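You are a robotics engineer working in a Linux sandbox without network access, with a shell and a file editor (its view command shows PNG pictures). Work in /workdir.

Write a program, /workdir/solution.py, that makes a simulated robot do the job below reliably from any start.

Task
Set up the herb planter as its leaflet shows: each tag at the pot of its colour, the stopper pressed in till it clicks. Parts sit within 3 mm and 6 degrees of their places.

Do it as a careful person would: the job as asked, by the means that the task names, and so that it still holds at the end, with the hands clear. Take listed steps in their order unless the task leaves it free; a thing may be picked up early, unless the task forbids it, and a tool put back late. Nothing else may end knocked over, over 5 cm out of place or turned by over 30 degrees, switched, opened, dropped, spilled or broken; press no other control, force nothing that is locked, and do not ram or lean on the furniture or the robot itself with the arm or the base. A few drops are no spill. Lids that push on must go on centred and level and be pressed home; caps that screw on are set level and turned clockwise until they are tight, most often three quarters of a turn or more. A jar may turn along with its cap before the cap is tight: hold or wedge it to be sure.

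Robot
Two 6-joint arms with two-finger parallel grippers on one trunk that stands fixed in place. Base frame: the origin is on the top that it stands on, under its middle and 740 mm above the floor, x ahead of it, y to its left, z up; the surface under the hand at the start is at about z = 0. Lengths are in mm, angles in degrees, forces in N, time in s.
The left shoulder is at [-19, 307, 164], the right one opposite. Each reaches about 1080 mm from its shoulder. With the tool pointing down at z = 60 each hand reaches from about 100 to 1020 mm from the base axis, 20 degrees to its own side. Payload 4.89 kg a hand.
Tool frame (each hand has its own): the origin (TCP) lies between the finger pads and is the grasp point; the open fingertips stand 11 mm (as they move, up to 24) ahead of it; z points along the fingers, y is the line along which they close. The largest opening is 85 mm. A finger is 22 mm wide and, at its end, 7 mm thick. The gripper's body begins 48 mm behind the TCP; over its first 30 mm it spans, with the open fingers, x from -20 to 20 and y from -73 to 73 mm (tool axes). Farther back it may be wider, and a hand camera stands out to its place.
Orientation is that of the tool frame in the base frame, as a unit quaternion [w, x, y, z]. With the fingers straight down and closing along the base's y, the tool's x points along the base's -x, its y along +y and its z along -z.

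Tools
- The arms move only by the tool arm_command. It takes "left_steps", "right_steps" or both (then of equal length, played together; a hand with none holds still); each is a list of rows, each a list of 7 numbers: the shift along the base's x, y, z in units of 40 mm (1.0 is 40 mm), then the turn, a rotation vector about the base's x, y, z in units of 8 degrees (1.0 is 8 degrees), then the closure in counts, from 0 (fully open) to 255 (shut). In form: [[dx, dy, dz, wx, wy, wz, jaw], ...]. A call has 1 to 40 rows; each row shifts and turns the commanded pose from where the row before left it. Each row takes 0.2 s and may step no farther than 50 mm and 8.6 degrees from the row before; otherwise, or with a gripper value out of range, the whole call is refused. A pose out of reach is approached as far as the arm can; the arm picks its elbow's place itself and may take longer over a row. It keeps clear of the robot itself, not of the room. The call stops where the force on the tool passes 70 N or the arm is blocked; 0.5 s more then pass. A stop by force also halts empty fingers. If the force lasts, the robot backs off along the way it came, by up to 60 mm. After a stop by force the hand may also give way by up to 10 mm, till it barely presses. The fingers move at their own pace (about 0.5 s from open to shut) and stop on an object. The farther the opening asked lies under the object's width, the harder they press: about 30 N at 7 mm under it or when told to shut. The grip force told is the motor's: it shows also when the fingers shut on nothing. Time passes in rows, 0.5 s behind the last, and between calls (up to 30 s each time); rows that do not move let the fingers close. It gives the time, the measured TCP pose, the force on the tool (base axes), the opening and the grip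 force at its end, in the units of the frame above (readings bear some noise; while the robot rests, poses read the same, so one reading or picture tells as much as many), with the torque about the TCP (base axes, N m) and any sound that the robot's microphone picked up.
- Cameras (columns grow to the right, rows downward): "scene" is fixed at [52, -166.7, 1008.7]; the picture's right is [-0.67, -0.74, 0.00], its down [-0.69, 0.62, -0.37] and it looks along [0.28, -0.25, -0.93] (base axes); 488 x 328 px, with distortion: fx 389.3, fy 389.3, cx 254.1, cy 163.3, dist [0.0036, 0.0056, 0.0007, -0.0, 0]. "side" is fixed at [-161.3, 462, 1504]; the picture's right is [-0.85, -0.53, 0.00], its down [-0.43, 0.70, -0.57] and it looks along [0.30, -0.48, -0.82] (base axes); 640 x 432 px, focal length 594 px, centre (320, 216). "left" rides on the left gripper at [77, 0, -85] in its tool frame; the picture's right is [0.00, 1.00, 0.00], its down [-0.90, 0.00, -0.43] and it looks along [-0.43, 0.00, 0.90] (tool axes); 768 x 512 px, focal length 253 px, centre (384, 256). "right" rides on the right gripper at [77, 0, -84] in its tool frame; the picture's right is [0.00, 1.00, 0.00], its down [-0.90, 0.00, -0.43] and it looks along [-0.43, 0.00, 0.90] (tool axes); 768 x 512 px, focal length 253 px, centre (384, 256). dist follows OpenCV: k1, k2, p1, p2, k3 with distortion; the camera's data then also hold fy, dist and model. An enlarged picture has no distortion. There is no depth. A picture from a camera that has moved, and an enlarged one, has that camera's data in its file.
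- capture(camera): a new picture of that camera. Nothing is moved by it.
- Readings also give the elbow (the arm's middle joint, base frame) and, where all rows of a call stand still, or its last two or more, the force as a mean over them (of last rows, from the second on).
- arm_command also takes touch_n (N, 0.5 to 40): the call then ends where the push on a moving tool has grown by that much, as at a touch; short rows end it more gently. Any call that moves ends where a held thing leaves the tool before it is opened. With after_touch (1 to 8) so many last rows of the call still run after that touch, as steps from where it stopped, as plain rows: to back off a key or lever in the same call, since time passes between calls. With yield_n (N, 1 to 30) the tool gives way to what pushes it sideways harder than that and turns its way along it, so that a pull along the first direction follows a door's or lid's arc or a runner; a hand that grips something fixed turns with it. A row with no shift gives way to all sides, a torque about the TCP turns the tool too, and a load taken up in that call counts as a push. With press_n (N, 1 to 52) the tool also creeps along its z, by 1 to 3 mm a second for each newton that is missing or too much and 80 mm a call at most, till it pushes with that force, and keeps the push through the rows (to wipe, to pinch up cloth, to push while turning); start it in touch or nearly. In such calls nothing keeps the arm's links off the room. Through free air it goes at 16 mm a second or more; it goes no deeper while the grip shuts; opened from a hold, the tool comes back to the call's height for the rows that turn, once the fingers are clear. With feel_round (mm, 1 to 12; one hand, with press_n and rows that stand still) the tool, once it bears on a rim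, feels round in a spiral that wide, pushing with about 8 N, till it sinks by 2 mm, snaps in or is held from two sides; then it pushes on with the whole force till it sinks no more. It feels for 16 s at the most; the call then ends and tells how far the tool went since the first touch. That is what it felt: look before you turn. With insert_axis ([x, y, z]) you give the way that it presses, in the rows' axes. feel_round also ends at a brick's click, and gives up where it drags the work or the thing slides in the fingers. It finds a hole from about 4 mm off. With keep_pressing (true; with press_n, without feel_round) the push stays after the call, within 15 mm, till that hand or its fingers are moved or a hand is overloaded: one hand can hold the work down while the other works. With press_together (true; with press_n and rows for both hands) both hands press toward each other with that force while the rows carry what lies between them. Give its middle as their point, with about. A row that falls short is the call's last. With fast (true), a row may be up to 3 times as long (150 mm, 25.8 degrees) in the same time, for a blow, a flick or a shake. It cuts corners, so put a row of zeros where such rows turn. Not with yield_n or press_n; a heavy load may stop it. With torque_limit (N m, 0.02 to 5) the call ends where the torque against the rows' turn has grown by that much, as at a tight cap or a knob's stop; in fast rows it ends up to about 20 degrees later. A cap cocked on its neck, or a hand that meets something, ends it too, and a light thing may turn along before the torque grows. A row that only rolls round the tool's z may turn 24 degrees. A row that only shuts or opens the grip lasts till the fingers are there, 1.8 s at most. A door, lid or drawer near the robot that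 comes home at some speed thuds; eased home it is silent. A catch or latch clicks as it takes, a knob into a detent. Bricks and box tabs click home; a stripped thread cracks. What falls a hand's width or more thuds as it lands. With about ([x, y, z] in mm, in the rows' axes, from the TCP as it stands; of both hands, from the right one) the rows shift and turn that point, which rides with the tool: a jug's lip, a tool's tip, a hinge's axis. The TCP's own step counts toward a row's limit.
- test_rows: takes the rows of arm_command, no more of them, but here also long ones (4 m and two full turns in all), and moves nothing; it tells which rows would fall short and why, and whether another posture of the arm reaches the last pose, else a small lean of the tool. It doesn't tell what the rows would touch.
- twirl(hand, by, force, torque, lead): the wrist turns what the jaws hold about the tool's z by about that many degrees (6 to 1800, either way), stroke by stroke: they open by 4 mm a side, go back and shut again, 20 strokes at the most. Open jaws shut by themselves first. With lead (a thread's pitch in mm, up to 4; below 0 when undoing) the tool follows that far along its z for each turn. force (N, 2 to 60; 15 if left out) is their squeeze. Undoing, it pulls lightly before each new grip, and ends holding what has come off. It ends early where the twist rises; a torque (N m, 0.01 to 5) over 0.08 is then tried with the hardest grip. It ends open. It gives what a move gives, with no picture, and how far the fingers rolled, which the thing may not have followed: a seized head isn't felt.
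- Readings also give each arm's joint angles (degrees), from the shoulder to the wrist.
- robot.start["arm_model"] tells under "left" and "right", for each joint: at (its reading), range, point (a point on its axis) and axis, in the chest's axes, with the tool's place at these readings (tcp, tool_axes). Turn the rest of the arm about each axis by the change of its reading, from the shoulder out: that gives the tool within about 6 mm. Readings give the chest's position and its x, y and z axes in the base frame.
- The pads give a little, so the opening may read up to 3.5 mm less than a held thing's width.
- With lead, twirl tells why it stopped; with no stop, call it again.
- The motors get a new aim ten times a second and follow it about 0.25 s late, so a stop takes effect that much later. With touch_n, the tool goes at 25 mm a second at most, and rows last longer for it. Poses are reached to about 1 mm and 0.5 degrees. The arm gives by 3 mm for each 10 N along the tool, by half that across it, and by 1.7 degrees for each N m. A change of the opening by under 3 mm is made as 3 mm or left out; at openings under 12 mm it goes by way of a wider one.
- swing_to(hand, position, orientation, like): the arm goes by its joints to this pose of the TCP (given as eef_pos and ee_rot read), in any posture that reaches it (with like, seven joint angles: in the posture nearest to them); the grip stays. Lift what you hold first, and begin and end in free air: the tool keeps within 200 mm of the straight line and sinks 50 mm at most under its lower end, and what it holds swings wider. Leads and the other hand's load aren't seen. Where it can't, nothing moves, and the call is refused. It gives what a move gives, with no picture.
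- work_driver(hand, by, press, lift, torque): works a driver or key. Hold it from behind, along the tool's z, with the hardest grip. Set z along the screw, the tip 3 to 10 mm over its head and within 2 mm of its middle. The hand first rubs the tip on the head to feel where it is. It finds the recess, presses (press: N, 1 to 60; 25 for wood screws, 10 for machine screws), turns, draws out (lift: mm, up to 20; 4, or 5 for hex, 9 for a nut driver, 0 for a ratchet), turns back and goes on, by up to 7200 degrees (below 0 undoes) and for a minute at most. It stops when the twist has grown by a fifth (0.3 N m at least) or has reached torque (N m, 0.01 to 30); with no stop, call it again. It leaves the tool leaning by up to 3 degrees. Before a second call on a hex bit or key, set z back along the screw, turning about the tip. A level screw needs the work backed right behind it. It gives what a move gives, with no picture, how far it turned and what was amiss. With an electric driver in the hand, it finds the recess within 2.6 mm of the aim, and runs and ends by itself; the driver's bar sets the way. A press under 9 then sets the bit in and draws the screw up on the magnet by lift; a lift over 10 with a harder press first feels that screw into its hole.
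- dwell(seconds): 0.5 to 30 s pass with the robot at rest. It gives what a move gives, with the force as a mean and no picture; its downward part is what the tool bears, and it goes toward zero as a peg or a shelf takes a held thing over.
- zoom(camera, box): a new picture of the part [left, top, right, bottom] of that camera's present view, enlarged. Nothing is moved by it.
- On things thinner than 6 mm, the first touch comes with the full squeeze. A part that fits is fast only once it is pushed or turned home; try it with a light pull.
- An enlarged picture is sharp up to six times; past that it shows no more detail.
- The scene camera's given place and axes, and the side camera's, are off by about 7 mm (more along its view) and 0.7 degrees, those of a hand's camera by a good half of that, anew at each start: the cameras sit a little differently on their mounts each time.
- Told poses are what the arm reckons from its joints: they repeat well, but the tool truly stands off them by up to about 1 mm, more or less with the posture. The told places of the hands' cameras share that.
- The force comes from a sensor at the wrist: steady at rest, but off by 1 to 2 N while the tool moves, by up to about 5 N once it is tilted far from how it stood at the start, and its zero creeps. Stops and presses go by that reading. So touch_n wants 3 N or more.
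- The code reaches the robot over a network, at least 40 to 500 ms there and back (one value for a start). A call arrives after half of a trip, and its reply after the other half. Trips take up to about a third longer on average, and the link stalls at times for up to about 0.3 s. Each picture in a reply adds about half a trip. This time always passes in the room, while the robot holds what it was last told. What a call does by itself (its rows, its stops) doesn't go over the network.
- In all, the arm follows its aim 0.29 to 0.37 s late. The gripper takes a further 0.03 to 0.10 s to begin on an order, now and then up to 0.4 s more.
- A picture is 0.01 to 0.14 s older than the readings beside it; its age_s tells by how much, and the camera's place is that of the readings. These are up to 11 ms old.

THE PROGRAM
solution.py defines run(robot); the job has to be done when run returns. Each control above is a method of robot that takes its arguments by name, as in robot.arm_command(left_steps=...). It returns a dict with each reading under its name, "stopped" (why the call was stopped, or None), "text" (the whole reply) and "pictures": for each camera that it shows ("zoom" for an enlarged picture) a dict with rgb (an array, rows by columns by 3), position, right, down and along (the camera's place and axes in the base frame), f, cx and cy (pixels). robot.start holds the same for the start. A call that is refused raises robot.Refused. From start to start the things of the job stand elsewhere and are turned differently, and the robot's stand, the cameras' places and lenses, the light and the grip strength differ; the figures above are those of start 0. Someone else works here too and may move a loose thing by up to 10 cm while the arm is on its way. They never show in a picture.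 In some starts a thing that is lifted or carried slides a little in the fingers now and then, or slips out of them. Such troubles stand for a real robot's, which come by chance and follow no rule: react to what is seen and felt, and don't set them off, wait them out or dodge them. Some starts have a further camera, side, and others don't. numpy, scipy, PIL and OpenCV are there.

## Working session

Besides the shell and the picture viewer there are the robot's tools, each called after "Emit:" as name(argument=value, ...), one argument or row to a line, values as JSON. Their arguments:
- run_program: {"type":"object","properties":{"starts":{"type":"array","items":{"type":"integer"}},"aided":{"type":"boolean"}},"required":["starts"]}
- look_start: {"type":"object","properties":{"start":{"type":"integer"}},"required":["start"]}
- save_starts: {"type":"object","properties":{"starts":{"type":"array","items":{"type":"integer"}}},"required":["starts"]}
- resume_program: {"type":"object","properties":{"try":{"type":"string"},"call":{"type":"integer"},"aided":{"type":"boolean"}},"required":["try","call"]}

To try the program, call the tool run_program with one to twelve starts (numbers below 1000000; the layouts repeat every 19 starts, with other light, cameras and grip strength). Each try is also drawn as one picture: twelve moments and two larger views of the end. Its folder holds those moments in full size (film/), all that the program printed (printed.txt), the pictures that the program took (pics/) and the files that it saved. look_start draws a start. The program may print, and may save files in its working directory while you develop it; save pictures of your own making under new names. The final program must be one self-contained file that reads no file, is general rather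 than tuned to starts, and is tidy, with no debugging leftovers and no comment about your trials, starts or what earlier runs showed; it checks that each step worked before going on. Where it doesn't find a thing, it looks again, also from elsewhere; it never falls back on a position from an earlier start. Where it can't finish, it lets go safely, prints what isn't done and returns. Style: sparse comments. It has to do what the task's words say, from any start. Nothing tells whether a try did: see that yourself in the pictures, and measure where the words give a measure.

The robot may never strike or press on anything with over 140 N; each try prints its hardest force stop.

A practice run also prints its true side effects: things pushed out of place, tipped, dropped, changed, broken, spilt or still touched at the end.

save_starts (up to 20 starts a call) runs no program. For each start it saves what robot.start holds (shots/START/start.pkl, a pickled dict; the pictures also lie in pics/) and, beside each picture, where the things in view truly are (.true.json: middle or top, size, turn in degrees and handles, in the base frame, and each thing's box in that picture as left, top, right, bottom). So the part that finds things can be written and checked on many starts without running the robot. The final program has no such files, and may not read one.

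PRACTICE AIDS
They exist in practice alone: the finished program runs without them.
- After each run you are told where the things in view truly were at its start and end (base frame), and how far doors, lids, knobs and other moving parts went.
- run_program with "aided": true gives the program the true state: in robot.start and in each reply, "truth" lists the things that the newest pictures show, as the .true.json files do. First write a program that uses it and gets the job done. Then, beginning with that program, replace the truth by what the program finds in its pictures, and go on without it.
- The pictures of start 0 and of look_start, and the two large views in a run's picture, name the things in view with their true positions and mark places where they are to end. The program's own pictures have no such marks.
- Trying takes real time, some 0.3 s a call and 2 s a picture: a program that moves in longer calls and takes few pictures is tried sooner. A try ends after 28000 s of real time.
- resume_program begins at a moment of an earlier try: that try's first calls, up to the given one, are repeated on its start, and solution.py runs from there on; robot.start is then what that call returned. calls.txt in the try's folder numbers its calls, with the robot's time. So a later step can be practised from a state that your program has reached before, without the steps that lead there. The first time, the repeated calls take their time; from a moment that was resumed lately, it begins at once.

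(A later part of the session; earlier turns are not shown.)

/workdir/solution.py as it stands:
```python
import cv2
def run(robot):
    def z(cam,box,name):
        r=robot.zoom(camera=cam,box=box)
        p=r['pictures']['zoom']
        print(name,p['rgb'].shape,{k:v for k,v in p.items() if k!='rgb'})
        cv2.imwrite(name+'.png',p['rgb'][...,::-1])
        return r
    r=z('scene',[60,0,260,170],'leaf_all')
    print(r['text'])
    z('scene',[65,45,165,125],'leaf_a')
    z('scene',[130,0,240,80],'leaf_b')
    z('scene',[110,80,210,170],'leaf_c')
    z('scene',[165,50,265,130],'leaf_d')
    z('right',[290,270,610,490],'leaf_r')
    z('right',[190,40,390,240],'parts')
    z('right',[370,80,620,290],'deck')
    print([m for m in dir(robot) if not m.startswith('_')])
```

View /tmp/a.png

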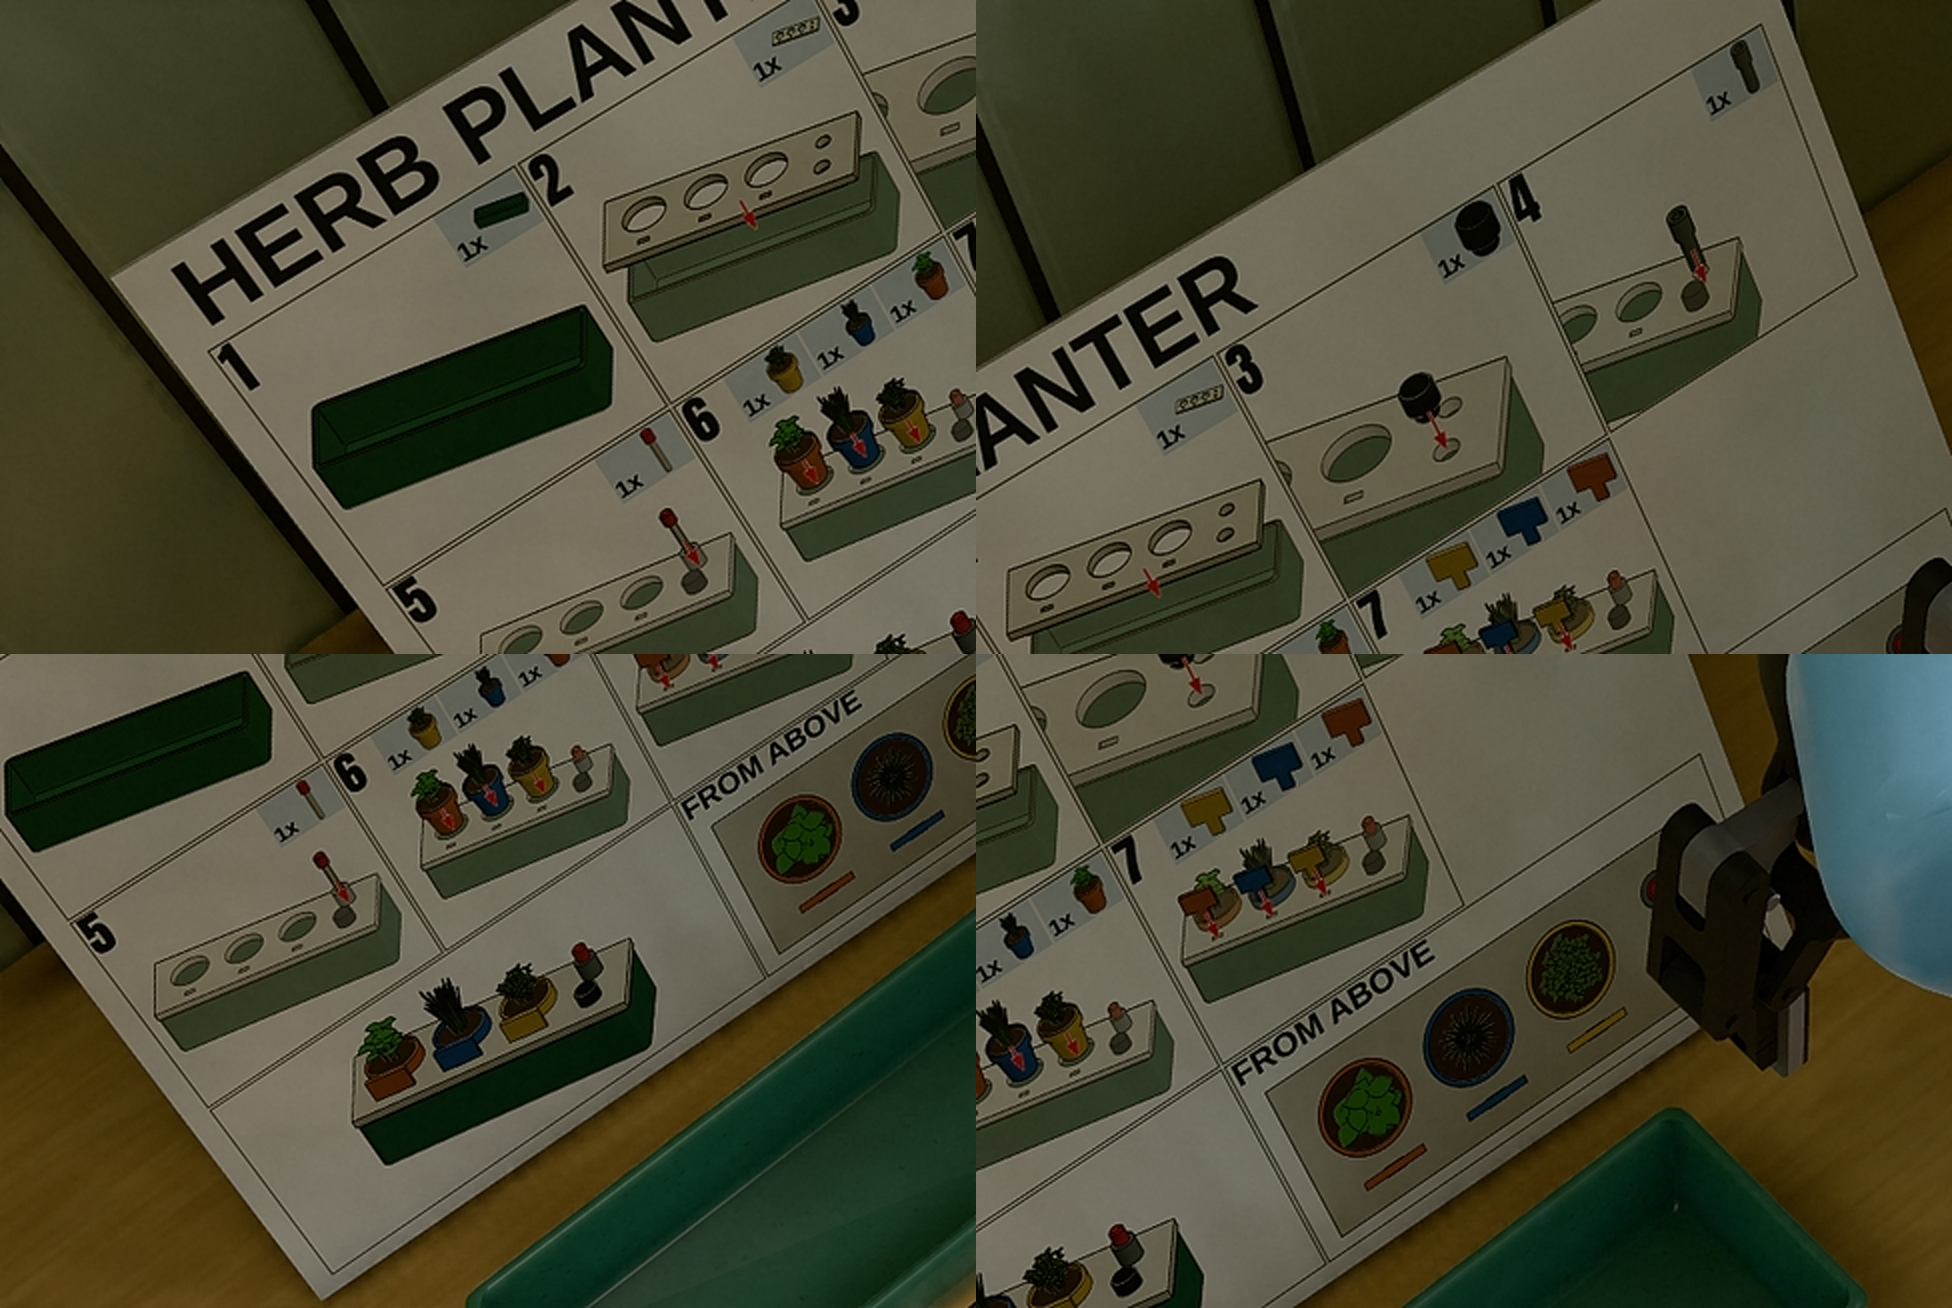

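View /tmp/b.png

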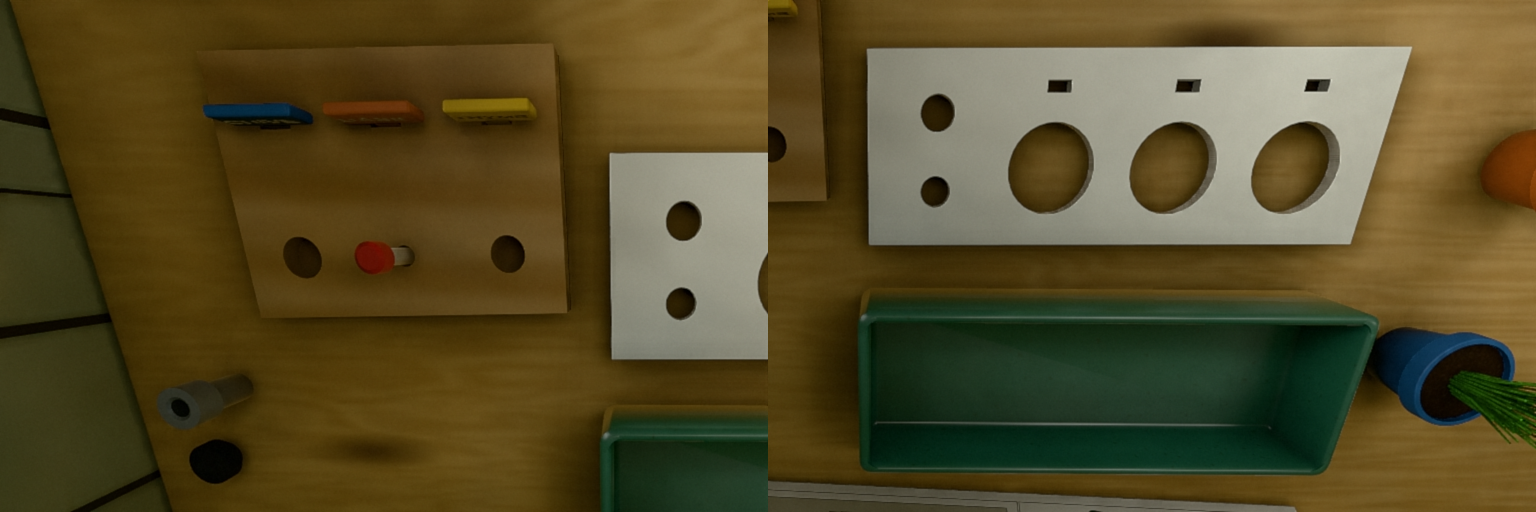

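View /workdir/runs/002_start0/film.png

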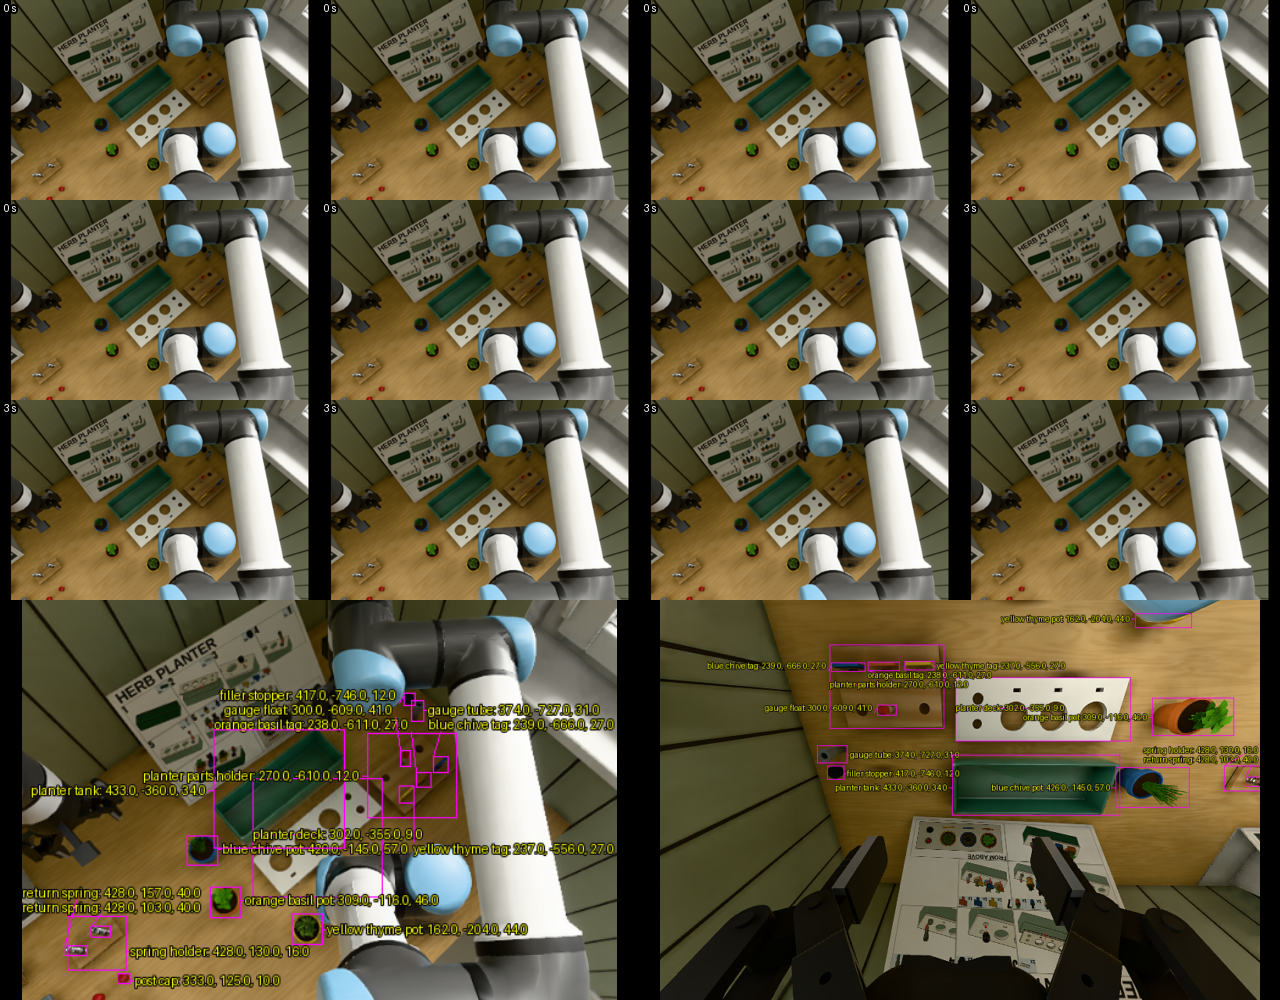

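```bash
cd /workdir; mkdir -p dev; cat > dev/common.py <<'EOF'
import pickle,json,glob,os
import numpy as np, cv2
def load_start(s):
    return pickle.load(open(f'/workdir/shots/{s}/start.pkl','rb'))
def truth(s):
    T={}
    for f in glob.glob(f'/workdir/shots/{s}/pics/*.true.json'):
        for t in json.load(open(f))['things']: T[t['name']]=t
    return T
def load_pic(path):
    p=json.load(open(path[:-4]+'.json'))
    for k in ('position','right','down','along'): p[k]=np.array(p[k],float)
    p['rgb']=cv2.imread(path)[...,::-1].copy()
    return p
def proj(p,X):
    d=np.asarray(X,float)-p['position']
    z=d@p['along']
    return np.stack([p['cx']+p['f']*(d@p['right'])/z,p['cy']+p.get('fy',p['f'])*(d@p['down'])/z],-1)
def ray(p,uv):
    uv=np.asarray(uv,float)
    return p['along']+((uv[...,0]-p['cx'])/p['f'])[...,None]*p['right']+((uv[...,1]-p['cy'])/p.get('fy',p['f']))[...,None]*p['down']
def onz(p,uv,z):
    r=ray(p,uv); return p['position']+r*((z-p['position'][2])/r[...,2])[...,None]
def warp(p,o,ex,ey,w,h):
    u,v=np.meshgrid(np.arange(w),np.arange(h))
    X=np.asarray(o,float)+u[...,None]*np.asarray(ex,float)+v[...,None]*np.asarray(ey,float)
    m=(proj(p,X)-0.5).astype(np.float32)
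    return cv2.remap(p['rgb'],m[...,0],m[...,1],cv2.INTER_CUBIC)
def save(n,rgb): cv2.imwrite(n,np.ascontiguousarray(rgb[...,::-1]))
def grid(ims,n):
    ims=list(ims)
    while len(ims)%n: ims.append(ims[0]*0)
    return np.vstack([np.hstack(ims[i:i+n]) for i in range(0,len(ims),n)])
EOF
cd dev; python3 -c "
from common import *
out=[]
for s in range(19):
    d=load_start(s);T=truth(s)
    L=T.get('herb planter leaflet',dict(centre=[610,-345,0],yaw=-88))
    a=np.radians(L['yaw']);ex=np.array([np.cos(a),np.sin(a),0]);n=np.array([-ex[1],ex[0],0])
    c=np.array(L['centre'],float);c[2]=0
    up=n*193+np.array([0,0,265]);up/=np.linalg.norm(up)
    o=c-n*96.5+up*110-ex*20
    row=[warp(d['pictures'][k],o,ex,-up,240,120) for k in ('scene','right','left')]
    out.append(np.hstack(row))
save('/tmp/a.png',grid(out,2))
"
```

```text
(no output)
```

View /tmp/a.png

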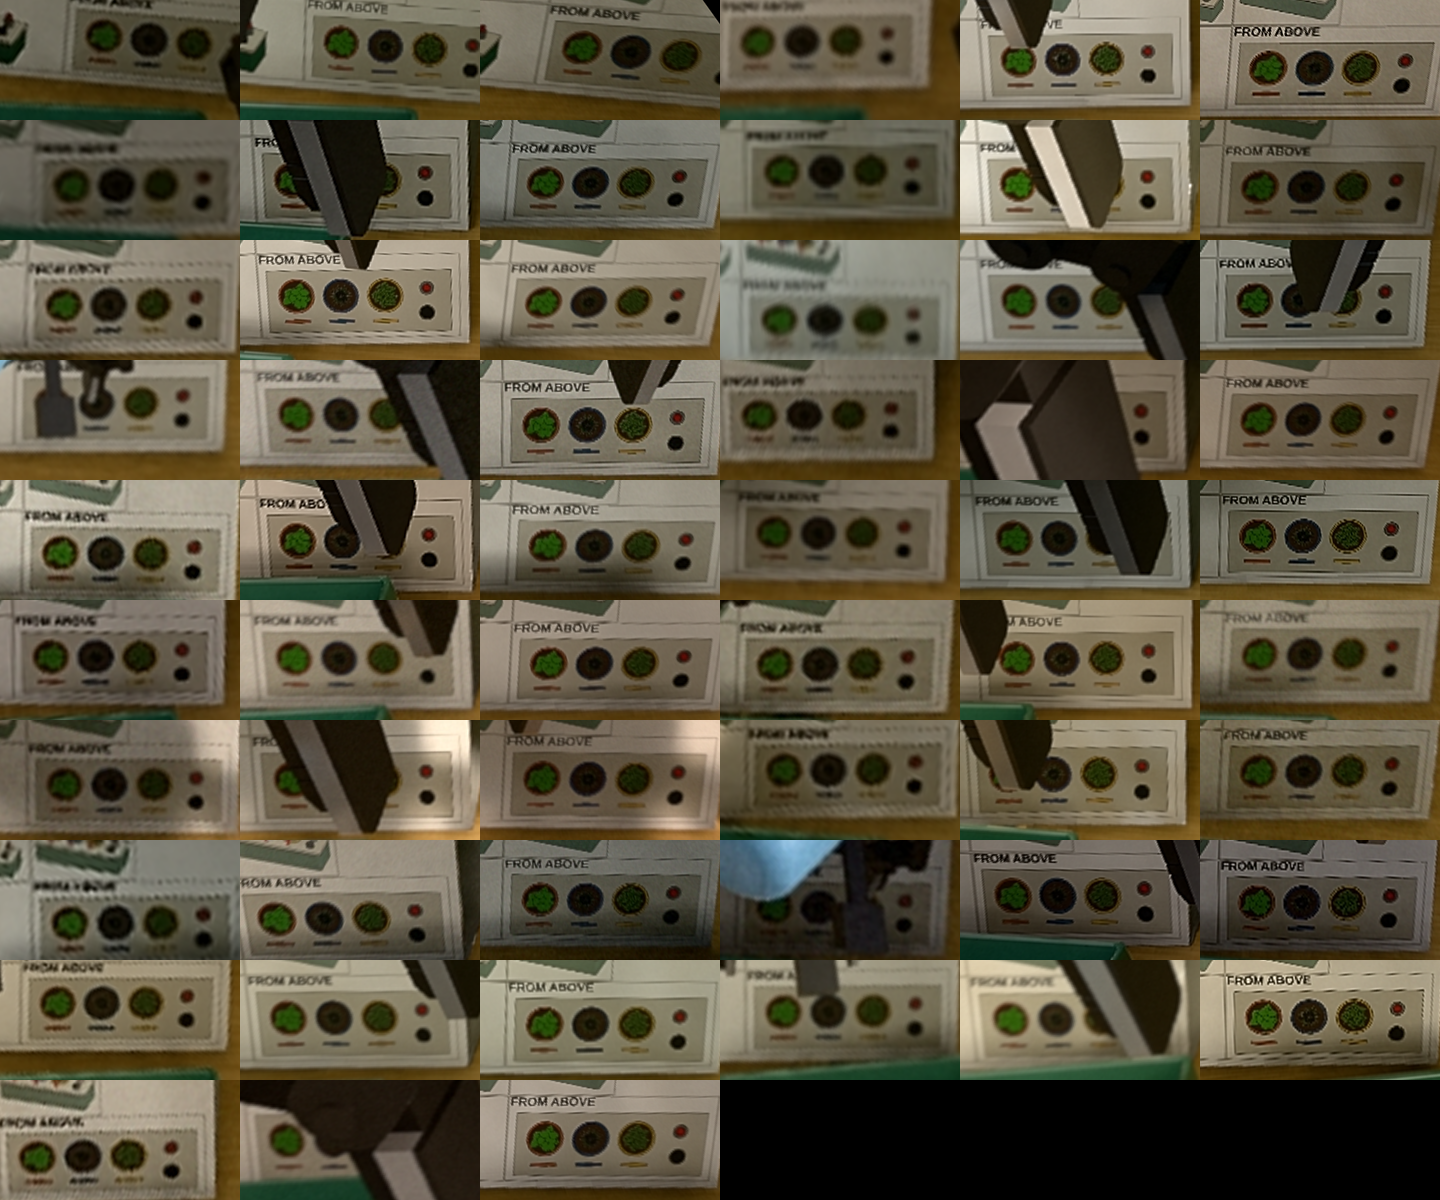

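```bash
cd /workdir; cat > dev/explib.py <<'EOF'
import cv2, time, pickle
import numpy as np
from scipy.spatial.transform import Rotation as Rot
R0=np.diag([-1.,1,-1])
def Rz(a): return Rot.from_euler('z',a,degrees=True).as_matrix()
def Ry(a): return Rot.from_euler('y',a,degrees=True).as_matrix()
def Rx(a): return Rot.from_euler('x',a,degrees=True).as_matrix()
def proj(p,X):
    d=np.asarray(X,float)-p['position']
    z=d@p['along']
    return np.stack([p['cx']+p['f']*(d@p['right'])/z,p['cy']+p.get('fy',p['f'])*(d@p['down'])/z],-1)
class Arm:
    def __init__(s,robot,name):
        s.robot,s.name,s.jaw=robot,name,0
        s.read(robot.start)
    def read(s,r):
        s.r=r
        if s.name+'_eef_pos' in r:
            s.p=np.array(r[s.name+'_eef_pos']);w,x,y,z=r[s.name+'_ee_rot']
            s.R=Rot.from_quat([x,y,z,w]).as_matrix()
        if s.name in r.get('pictures',{}): s.pic=r['pictures'][s.name]
    def rows(s,rows,**k):
        t=time.time()
        r=s.robot.arm_command(**{s.name+'_steps':[[float(v) for v in q] for q in rows]},**k)
        s.read(r)
        n=s.name
        print(n,len(rows),k,'t',r['clock'],'p',r[n+'_eef_pos'],r[n+'_ee_rot'],'F',r[n+'_contact_force'],'T',r[n+'_ft_torque'],'w',r[n+'_grip_width'],r[n+'_grasp_force'],'j',r[n+'_joint angles'],r['stopped'],list(r['pictures']),'rt %.1f'%(time.time()-t))
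        return r
    def go(s,p=None,R=None,jaw=None,step=35,turn=8,hold=0,**k):
        p=s.p if p is None else np.array(p,float);R=s.R if R is None else R
        if jaw is not None: s.jaw=jaw
        d=p-s.p;w=Rot.from_matrix(R@s.R.T).as_rotvec(degrees=True)
        n=int(max(1,np.ceil(np.linalg.norm(d)/step),np.ceil(np.linalg.norm(w)/turn)))
        rows=[[*(d/n/40),*(w/n/8),s.jaw]]*n+[[0]*6+[s.jaw]]*hold
        for i in range(0,len(rows),40): r=s.rows(rows[i:i+40],**k)
        return r
    def zoom(s,X,half,name):
        uv=proj(s.pic,X);h=max(half*s.pic['f']/((np.array(X)-s.pic['position'])@s.pic['along']),43)
        cx=np.clip(uv[0],1.5*h,768-1.5*h);cy=np.clip(uv[1],h,512-h)
        t=time.time()
        r=s.robot.zoom(camera=s.name,box=[float(cx-1.5*h),float(cy-h),float(cx+1.5*h),float(cy+h)])
        p=r['pictures']['zoom']
        p=dict(p,tcp=s.p,R=s.R)
        pickle.dump(p,open(name+'.pkl','wb'))
        print(name,'rt %.1f'%(time.time()-t))
        return r
    def keep(s,name):
        pickle.dump(dict(s.pic,tcp=s.p,R=s.R),open(name+'.pkl','wb'))
EOF
cat dev/explib.py > solution.py; cat >> solution.py <<'EOF'
def run(robot):
    A=Arm(robot,'right');B=Arm(robot,'left')
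    r=A.go([380,-355,200],R0);print(r['text'])
    A.keep('d0');A.zoom([302,-355,17],110,'d0z');A.zoom([433,-360,68],110,'t0z')
    A.go([330,-355,130],R0);A.keep('d1');A.zoom([302,-355,17],110,'d1z')
    A.go([230,-355,130],R0);A.keep('d2');A.zoom([255,-355,10],30,'d2z');A.zoom([255,-490,10],30,'d2zz')
    A.go([330,-355,130],Rz(90)@R0);A.keep('d3');A.zoom([302,-355,17],130,'d3z')
    A.go([330,-355,130],R0)
    A.go([330,-355,130],Rz(-90)@R0);A.keep('d4');A.zoom([302,-355,17],130,'d4z')
    A.go([300,-560,140],R0);A.keep('h0');A.zoom([270,-610,20],80,'h0z')
    A.go([190,-610,110],R0);A.keep('h1');A.zoom([238,-610,30],60,'h1z')
    A.go([390,-640,110],Rz(-90)@R0);A.keep('h2');A.zoom([374,-727,30],40,'h2z');A.zoom([417,-746,12],20,'h2zz');A.zoom([300,-609,50],40,'h2f')
    A.go([400,-600,150],Rz(-90)@R0)
    B.go([330,0,200],R0);B.keep('p0')
    B.go([309,-20,130],Rz(-90)@R0);B.keep('p1');B.zoom([309,-116,45],55,'p1a');B.zoom([426,-145,55],65,'p1b');B.zoom([162,-204,45],55,'p1c')
EOF
```

```text
(no output)
```

Emit:
run_program(
  starts=[0],
)

```text
start 0: the program ran to its end; ended at 37 s after 27 calls; force stops 0; side effects: none; picture: runs/003_start0/film.png
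truly, at the start (base frame, mm): planter deck middle [302.0, -355.0, 9.0], turned -90.0 degrees; orange basil pot middle [309.0, -116.0, 46.0], turned -33.0 degrees; orange basil tag middle [238.0, -611.0, 27.0], turned -89.0 degrees; blue chive pot middle [426.0, -145.0, 57.0], turned -35.0 degrees; blue chive tag middle [239.0, -666.0, 27.0], turned -89.0 degrees; yellow thyme pot middle [162.0, -204.0, 44.0], turned -142.0 degrees; yellow thyme tag middle [237.0, -556.0, 27.0], turned -89.0 degrees; gauge tube middle [374.0, -727.0, 31.0], turned 70.0 degrees; gauge float middle [300.0, -609.0, 41.0], turned -89.0 degrees; filler stopper middle [417.0, -746.0, 12.0], turned 95.0 degrees; return spring middle [428.0, 103.0, 40.0], turned -90.0 degrees; return spring middle [428.0, 157.0, 40.0], turned -90.0 degrees; planter tank middle [433.0, -360.0, 34.0], turned -90.0 degrees; spring holder middle [428.0, 130.0, 16.0], turned -90.0 degrees; planter parts holder middle [270.0, -610.0, 12.0], turned -89.0 degrees; post cap middle [333.0, 125.0, 10.0], turned -90.0 degrees
truly, at the end (base frame, mm): planter deck middle [302.0, -355.0, 9.0], turned -90.0 degrees; orange basil pot middle [309.0, -116.0, 46.0], turned -33.0 degrees; orange basil tag middle [238.0, -611.0, 27.0], turned -89.0 degrees; blue chive pot middle [426.0, -145.0, 57.0], turned -35.0 degrees; blue chive tag middle [239.0, -666.0, 27.0], turned -89.0 degrees; yellow thyme pot middle [162.0, -204.0, 44.0], turned -142.0 degrees; yellow thyme tag middle [237.0, -556.0, 27.0], turned -89.0 degrees; gauge tube middle [374.0, -727.0, 31.0], turned 70.0 degrees; gauge float middle [300.0, -609.0, 41.0], turned -89.0 degrees; filler stopper middle [417.0, -746.0, 12.0], turned 95.0 degrees; post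 cap middle [333.0, 125.0, 10.0], turned -90.0 degrees; planter parts holder middle [270.0, -610.0, 12.0], turned -89.0 degrees; return spring middle [428.0, 103.0, 40.0], turned -90.0 degrees; palm grip middle [263.0, 140.0, 17.0], turned -90.0 degrees; spring holder middle [428.0, 130.0, 16.0], turned -90.0 degrees; return spring middle [428.0, 157.0, 40.0], turned -90.0 degrees
grasp_force: 0.0
right_joint angles: [-12.7, -25.0, 0.0, 130.9, 105.8, 90.1, -12.7]
right_elbow: [-114.1, -374.1, 548.9]
right joints allow a turn about the tool's z of: [180.0, -160.0]
chest position: [-0.1, -0.0, 164.2]
chest axes: [[1.0, 0.0, 0.0], [0.0, 1.0, 0.0], [0.0, 0.0, 1.0]]
d0z rt 1.0
t0z rt 1.0
right 3 {} t 4.5 p [330.3, -355.5, 130.2] [0.0, 0.0, 1.0, 0.0] F [-0.1, -0.8, 0.0] T [0.11, -0.02, -0.01] w 85.1 0.0 j [-15.4, -30.5, 0.0, 144.3, 113.8, 90.0, -15.4] None [] rt 1.5
d1z rt 0.9
right 3 {} t 6.4 p [252.6, -355.0, 129.8] [0.001, 0.0, 1.0, 0.0] F [0.2, 0.0, 0.4] T [0.01, 0.04, -0.02] w 85.1 0.1 j [-22.7, -52.3, 0.0, 150.0, 97.8, 90.0, -22.7] None [] rt 1.3
d2z rt 1.0
d2zz rt 0.8
right 12 {} t 10.7 p [330.9, -354.6, 130.0] [0.001, 0.708, -0.707, 0.001] F [-0.3, -1.1, 0.1] T [0.13, -0.05, 0.0] w 85.1 0.0 j [-15.1, -30.2, 0.0, 144.2, 114.0, 90.1, -105.2] None [] rt 2.4
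d3z rt 1.0
right 12 {} t 14.5 p [329.7, -354.6, 129.5] [0.001, 0.002, 1.0, 0.0] F [-0.1, -0.4, 0.0] T [0.07, -0.01, 0.0] w 85.1 0.0 j [-15.3, -30.6, 0.0, 144.4, 114.0, 90.0, -15.0] None [] rt 2.3
right 12 {} t 17.9 p [329.8, -354.8, 129.9] [0.001, 0.706, 0.708, 0.0] F [-0.4, -0.5, -0.3] T [0.06, -0.06, -0.01] w 85.1 0.0 j [-15.2, -30.6, 0.0, 144.3, 114.0, 90.1, 74.6] None [] rt 2.3
d4z rt 0.8
right 12 {} t 21.6 p [299.4, -560.0, 139.8] [0.001, -0.002, 1.0, 0.001] F [-0.4, 0.6, -0.8] T [-0.07, -0.04, -0.02] w 85.1 0.1 j [-59.4, -31.4, 0.0, 143.1, 111.6, 89.8, -59.5] None [] rt 2.4
h0z rt 1.1
right 4 {} t 23.7 p [189.6, -610.0, 109.8] [-0.002, 0.003, 1.0, 0.001] F [0.4, 0.0, -0.6] T [0.01, 0.07, -0.01] w 85.1 0.0 j [-91.0, -41.5, 0.0, 151.0, 109.4, 90.2, -90.7] None [] rt 1.1
h1z rt 0.8
right 12 {} t 27.5 p [390.9, -640.3, 109.6] [-0.001, 0.706, 0.708, -0.002] F [-0.4, 0.1, -0.6] T [0.0, -0.04, -0.01] w 85.1 0.0 j [-53.2, -5.2, 0.0, 132.1, 126.8, 90.3, 36.7] None [] rt 2.3
h2z rt 1.0
h2zz rt 0.8
h2f rt 0.8
right 2 {} t 30.0 p [400.0, -599.8, 150.0] [-0.001, 0.707, 0.707, -0.001] F [0.2, -0.5, -0.2] T [0.07, 0.02, -0.01] w 85.1 0.2 j [-48.2, -11.1, 0.0, 129.9, 118.7, 90.1, 41.8] None [] rt 1.3
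left 5 {} t 32.0 p [329.4, 0.2, 199.8] [0.001, -0.001, 1.0, 0.0] F [-0.2, 0.2, -0.1] T [-0.01, -0.02, 0.01] w 85.1 0.1 j [41.8, 2.3, 0.0, 109.7, 112.1, 90.1, 41.8] None [] rt 1.3
left 12 {} t 35.3 p [309.6, -20.2, 129.9] [-0.002, 0.708, 0.707, 0.002] F [-0.6, 0.6, 0.3] T [-0.09, -0.09, 0.0] w 85.1 0.1 j [45.3, 8.1, 0.0, 114.7, 122.5, 90.3, -44.8] None [] rt 1.7
p1a rt 1.1
p1b rt 0.9
p1c rt 0.8
```

```bash
cd /workdir; head -30 runs/003_start0/printed.txt; python3 - <<'EOF'
s=open('dev/explib.py').read()
s=s.replace("""    def keep(s,name):
""","""    def keep(s,name):
        s.read(s.robot.capture(camera=s.name))
""")
open('dev/explib.py','w').write(s)
t=open('solution.py').read()
t=t[t.index('def run('):]
open('solution.py','w').write(s+t.replace("r=A.go([380,-355,200],R0);print(r['text'])","r=A.go([380,-355,200],R0);print(robot.capture(camera='right')['text'])").replace("A.go([230,-355,130],R0)","A.go([260,-355,100],R0)"))
EOF
```

```text
right 6 {} t 2.1 p [379.3, -355.0, 199.6] [-0.001, 0.0, 1.0, -0.001] F [0.4, -0.6, -0.2] T [0.08, 0.06, 0.0] w 85.1 0.0 j [-12.7, -25.0, 0.0, 130.9, 105.8, 90.1, -12.7] None [] rt 1.3
clock: 2.1
left_eef_pos: [473.6, -33.8, 292.3]
left_ee_rot: [0.0, -0.001, 1.0, 0.0]
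left_contact_force: [-0.3, 0.4, 0.3]
left_ft_torque: [-0.07, -0.03, 0.0]
left_grip_width: 85.1
left_grasp_force: 0.0
left_joint angles: [35.0, 14.9, 0.0, 81.0, 95.9, 90.0, 35.1]
left_elbow: [145.0, 352.1, 575.0]
right_eef_pos: [379.3, -355.0, 199.6]
right_ee_rot: [-0.001, 0.0, 1.0, -0.001]
right_contact_force: [0.4, -0.6, -0.2]
right_ft_torque: [0.08, 0.06, 0.0]
right_grip_width: 85.1
right_grasp_force: 0.0
right_joint angles: [-12.7, -25.0, 0.0, 130.9, 105.8, 90.1, -12.7]
right_elbow: [-114.1, -374.1, 548.9]
right joints allow a turn about the tool's z of: [180.0, -160.0]
chest position: [-0.1, -0.0, 164.2]
chest axes: [[1.0, 0.0, 0.0], [0.0, 1.0, 0.0], [0.0, 0.0, 1.0]]
d0z rt 1.0
t0z rt 1.0
right 3 {} t 4.5 p [330.3, -355.5, 130.2] [0.0, 0.0, 1.0, 0.0] F [-0.1, -0.8, 0.0] T [0.11, -0.02, -0.01] w 85.1 0.0 j [-15.4, -30.5, 0.0, 144.3, 113.8, 90.0, -15.4] None [] rt 1.5
d1z rt 0.9
right 3 {} t 6.4 p [252.6, -355.0, 129.8] [0.001, 0.0, 1.0, 0.0] F [0.2, 0.0, 0.4] T [0.01, 0.04, -0.02] w 85.1 0.1 j [-22.7, -52.3, 0.0, 150.0, 97.8, 90.0, -22.7] None [] rt 1.3
d2z rt 1.0
d2zz rt 0.8
right 12 {} t 10.7 p [330.9, -354.6, 130.0] [0.001, 0.708, -0.707, 0.001] F [-0.3, -1.1, 0.1] T [0.13, -0.05, 0.0] w 85.1 0.0 j [-15.1, -30.2, 0.0, 144.2, 114.0, 90.1, -105.2] None [] rt 2.4
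d3z rt 1.0
```

Emit:
run_program(
  starts=[0],
)

```text
start 0: the program ran to its end; ended at 42 s after 38 calls; force stops 0; side effects: none; picture: runs/004_start0/film.png
truly, at the start (base frame, mm): planter deck middle [302.0, -355.0, 9.0], turned -90.0 degrees; orange basil pot middle [309.0, -116.0, 46.0], turned -33.0 degrees; orange basil tag middle [238.0, -611.0, 27.0], turned -89.0 degrees; blue chive pot middle [426.0, -145.0, 57.0], turned -35.0 degrees; blue chive tag middle [239.0, -666.0, 27.0], turned -89.0 degrees; yellow thyme pot middle [162.0, -204.0, 44.0], turned -142.0 degrees; yellow thyme tag middle [237.0, -556.0, 27.0], turned -89.0 degrees; gauge tube middle [374.0, -727.0, 31.0], turned 70.0 degrees; gauge float middle [300.0, -609.0, 41.0], turned -89.0 degrees; filler stopper middle [417.0, -746.0, 12.0], turned 95.0 degrees; return spring middle [428.0, 103.0, 40.0], turned -90.0 degrees; return spring middle [428.0, 157.0, 40.0], turned -90.0 degrees; planter tank middle [433.0, -360.0, 34.0], turned -90.0 degrees; spring holder middle [428.0, 130.0, 16.0], turned -90.0 degrees; planter parts holder middle [270.0, -610.0, 12.0], turned -89.0 degrees; post cap middle [333.0, 125.0, 10.0], turned -90.0 degrees
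truly, at the end (base frame, mm): planter deck middle [302.0, -355.0, 9.0], turned -90.0 degrees; orange basil pot middle [309.0, -116.0, 46.0], turned -33.0 degrees; orange basil tag middle [238.0, -611.0, 27.0], turned -89.0 degrees; blue chive pot middle [426.0, -145.0, 57.0], turned -35.0 degrees; blue chive tag middle [239.0, -666.0, 27.0], turned -89.0 degrees; yellow thyme pot middle [162.0, -204.0, 44.0], turned -142.0 degrees; yellow thyme tag middle [237.0, -556.0, 27.0], turned -89.0 degrees; gauge tube middle [374.0, -727.0, 31.0], turned 70.0 degrees; gauge float middle [300.0, -609.0, 41.0], turned -89.0 degrees; filler stopper middle [417.0, -746.0, 12.0], turned 95.0 degrees; post cap middle [333.0, 125.0, 10.0], turned -90.0 degrees; planter parts holder middle [270.0, -610.0, 12.0], turned -89.0 degrees; return spring middle [428.0, 103.0, 40.0], turned -90.0 degrees; palm grip middle [263.0, 140.0, 17.0], turned -90.0 degrees; spring holder middle [428.0, 130.0, 16.0], turned -90.0 degrees; return spring middle [428.0, 157.0, 40.0], turned -90.0 degrees
right 6 {} t 2.1 p [379.4, -354.7, 199.8] [-0.001, 0.0, 1.0, -0.001] F [0.5, -0.8, 0.0] T [0.11, 0.06, -0.01] w 85.1 0.0 j [-12.6, -25.0, 0.0, 130.9, 105.8, 90.1, -12.6] None [] rt 1.2
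taken
d0z rt 1.2
t0z rt 0.9
right 3 {} t 5.3 p [330.4, -355.3, 130.2] [0.0, 0.0, 1.0, 0.0] F [-0.2, 0.1, 0.6] T [0.0, -0.03, -0.01] w 85.1 0.0 j [-15.4, -30.4, 0.0, 144.3, 113.9, 90.0, -15.4] None [] rt 1.1
d1z rt 1.1
right 3 {} t 7.8 p [265.6, -355.3, 102.2] [0.001, 0.0, 1.0, 0.0] F [0.5, -0.9, 0.1] T [0.13, 0.06, 0.01] w 85.1 0.1 j [-21.1, -46.3, 0.0, 153.1, 107.0, 90.0, -21.1] None [] rt 1.1
d2z rt 0.9
d2zz rt 0.9
right 12 {} t 12.3 p [330.4, -355.4, 129.7] [-0.001, -0.706, 0.708, 0.002] F [-0.5, -0.1, -0.3] T [-0.01, -0.07, -0.01] w 85.1 0.0 j [-15.4, -30.1, 0.0, 144.1, 113.6, 90.0, -105.3] None [] rt 2.3
d3z rt 0.9
right 12 {} t 16.6 p [330.5, -355.6, 129.6] [-0.002, -0.002, 1.0, 0.0] F [-0.1, -0.4, 0.2] T [0.03, -0.01, 0.0] w 85.1 0.0 j [-15.3, -30.2, 0.0, 144.2, 113.8, 90.1, -15.5] None [] rt 2.4
right 12 {} t 19.9 p [330.2, -354.8, 129.6] [0.0, 0.707, 0.707, -0.003] F [0.2, -0.3, -0.8] T [0.03, 0.05, -0.01] w 85.1 0.0 j [-15.0, -30.1, 0.0, 144.2, 113.9, 90.2, 75.0] None [] rt 2.5
d4z rt 1.0
right 12 {} t 24.1 p [300.5, -559.3, 140.8] [-0.002, 0.003, 1.0, 0.003] F [0.2, 0.5, -0.8] T [-0.08, 0.04, 0.0] w 85.1 0.1 j [-58.9, -31.1, 0.0, 142.7, 111.3, 90.0, -58.6] None [] rt 1.8
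h0z rt 1.0
right 4 {} t 26.8 p [189.7, -610.3, 110.4] [0.003, -0.002, 1.0, -0.001] F [-0.3, 0.1, -0.7] T [-0.01, -0.05, -0.01] w 85.1 0.0 j [-91.8, -42.2, 0.0, 151.1, 109.0, 89.6, -92.0] None [] rt 1.3
h1z rt 0.8
right 12 {} t 31.0 p [390.9, -640.4, 109.9] [-0.001, 0.708, 0.706, 0.0] F [-0.1, 0.1, 0.2] T [-0.03, 0.0, 0.0] w 85.1 0.0 j [-53.4, -5.3, 0.0, 132.1, 126.7, 90.0, 36.8] None [] rt 1.7
h2z rt 0.9
h2zz rt 0.9
h2f rt 1.1
right 2 {} t 33.9 p [399.3, -599.9, 149.8] [-0.002, 0.706, 0.708, -0.001] F [-0.4, -0.2, -0.4] T [0.03, -0.06, -0.02] w 85.1 0.2 j [-48.3, -11.2, 0.0, 130.0, 118.6, 90.2, 41.5] None [] rt 0.8
left 5 {} t 35.9 p [329.4, 0.3, 200.2] [0.001, -0.001, 1.0, 0.0] F [0.2, -0.2, 0.1] T [0.04, 0.02, 0.01] w 85.1 0.1 j [41.8, 2.3, 0.0, 109.7, 112.0, 90.1, 41.8] None [] rt 1.1
left 12 {} t 39.7 p [309.3, -20.5, 130.0] [-0.002, 0.708, 0.707, 0.003] F [-0.3, 0.2, 0.2] T [-0.03, -0.05, 0.02] w 85.1 0.0 j [45.3, 8.1, 0.0, 114.7, 122.5, 90.3, -44.8] None [] rt 2.2
p1a rt 1.0
p1b rt 0.9
p1c rt 0.9
```

```bash
cd /workdir/dev; cat >> common.py <<'EOF'
def pk(run,n): return pickle.load(open(glob.glob(f'/workdir/runs/{run:03d}_*/{n}.pkl')[0],'rb'))
EOF
python3 -c "
from common import *
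save('/tmp/a.png',grid([pk(4,n)['rgb'] for n in ['h0z','h1z','h2z','h2zz','h2f','h2']],2))
save('/tmp/b.png',grid([pk(4,n)['rgb'] for n in ['p1a','p1b','p1c','d2z','d2zz','t0z']],2))
"
```

```text
(no output)
```

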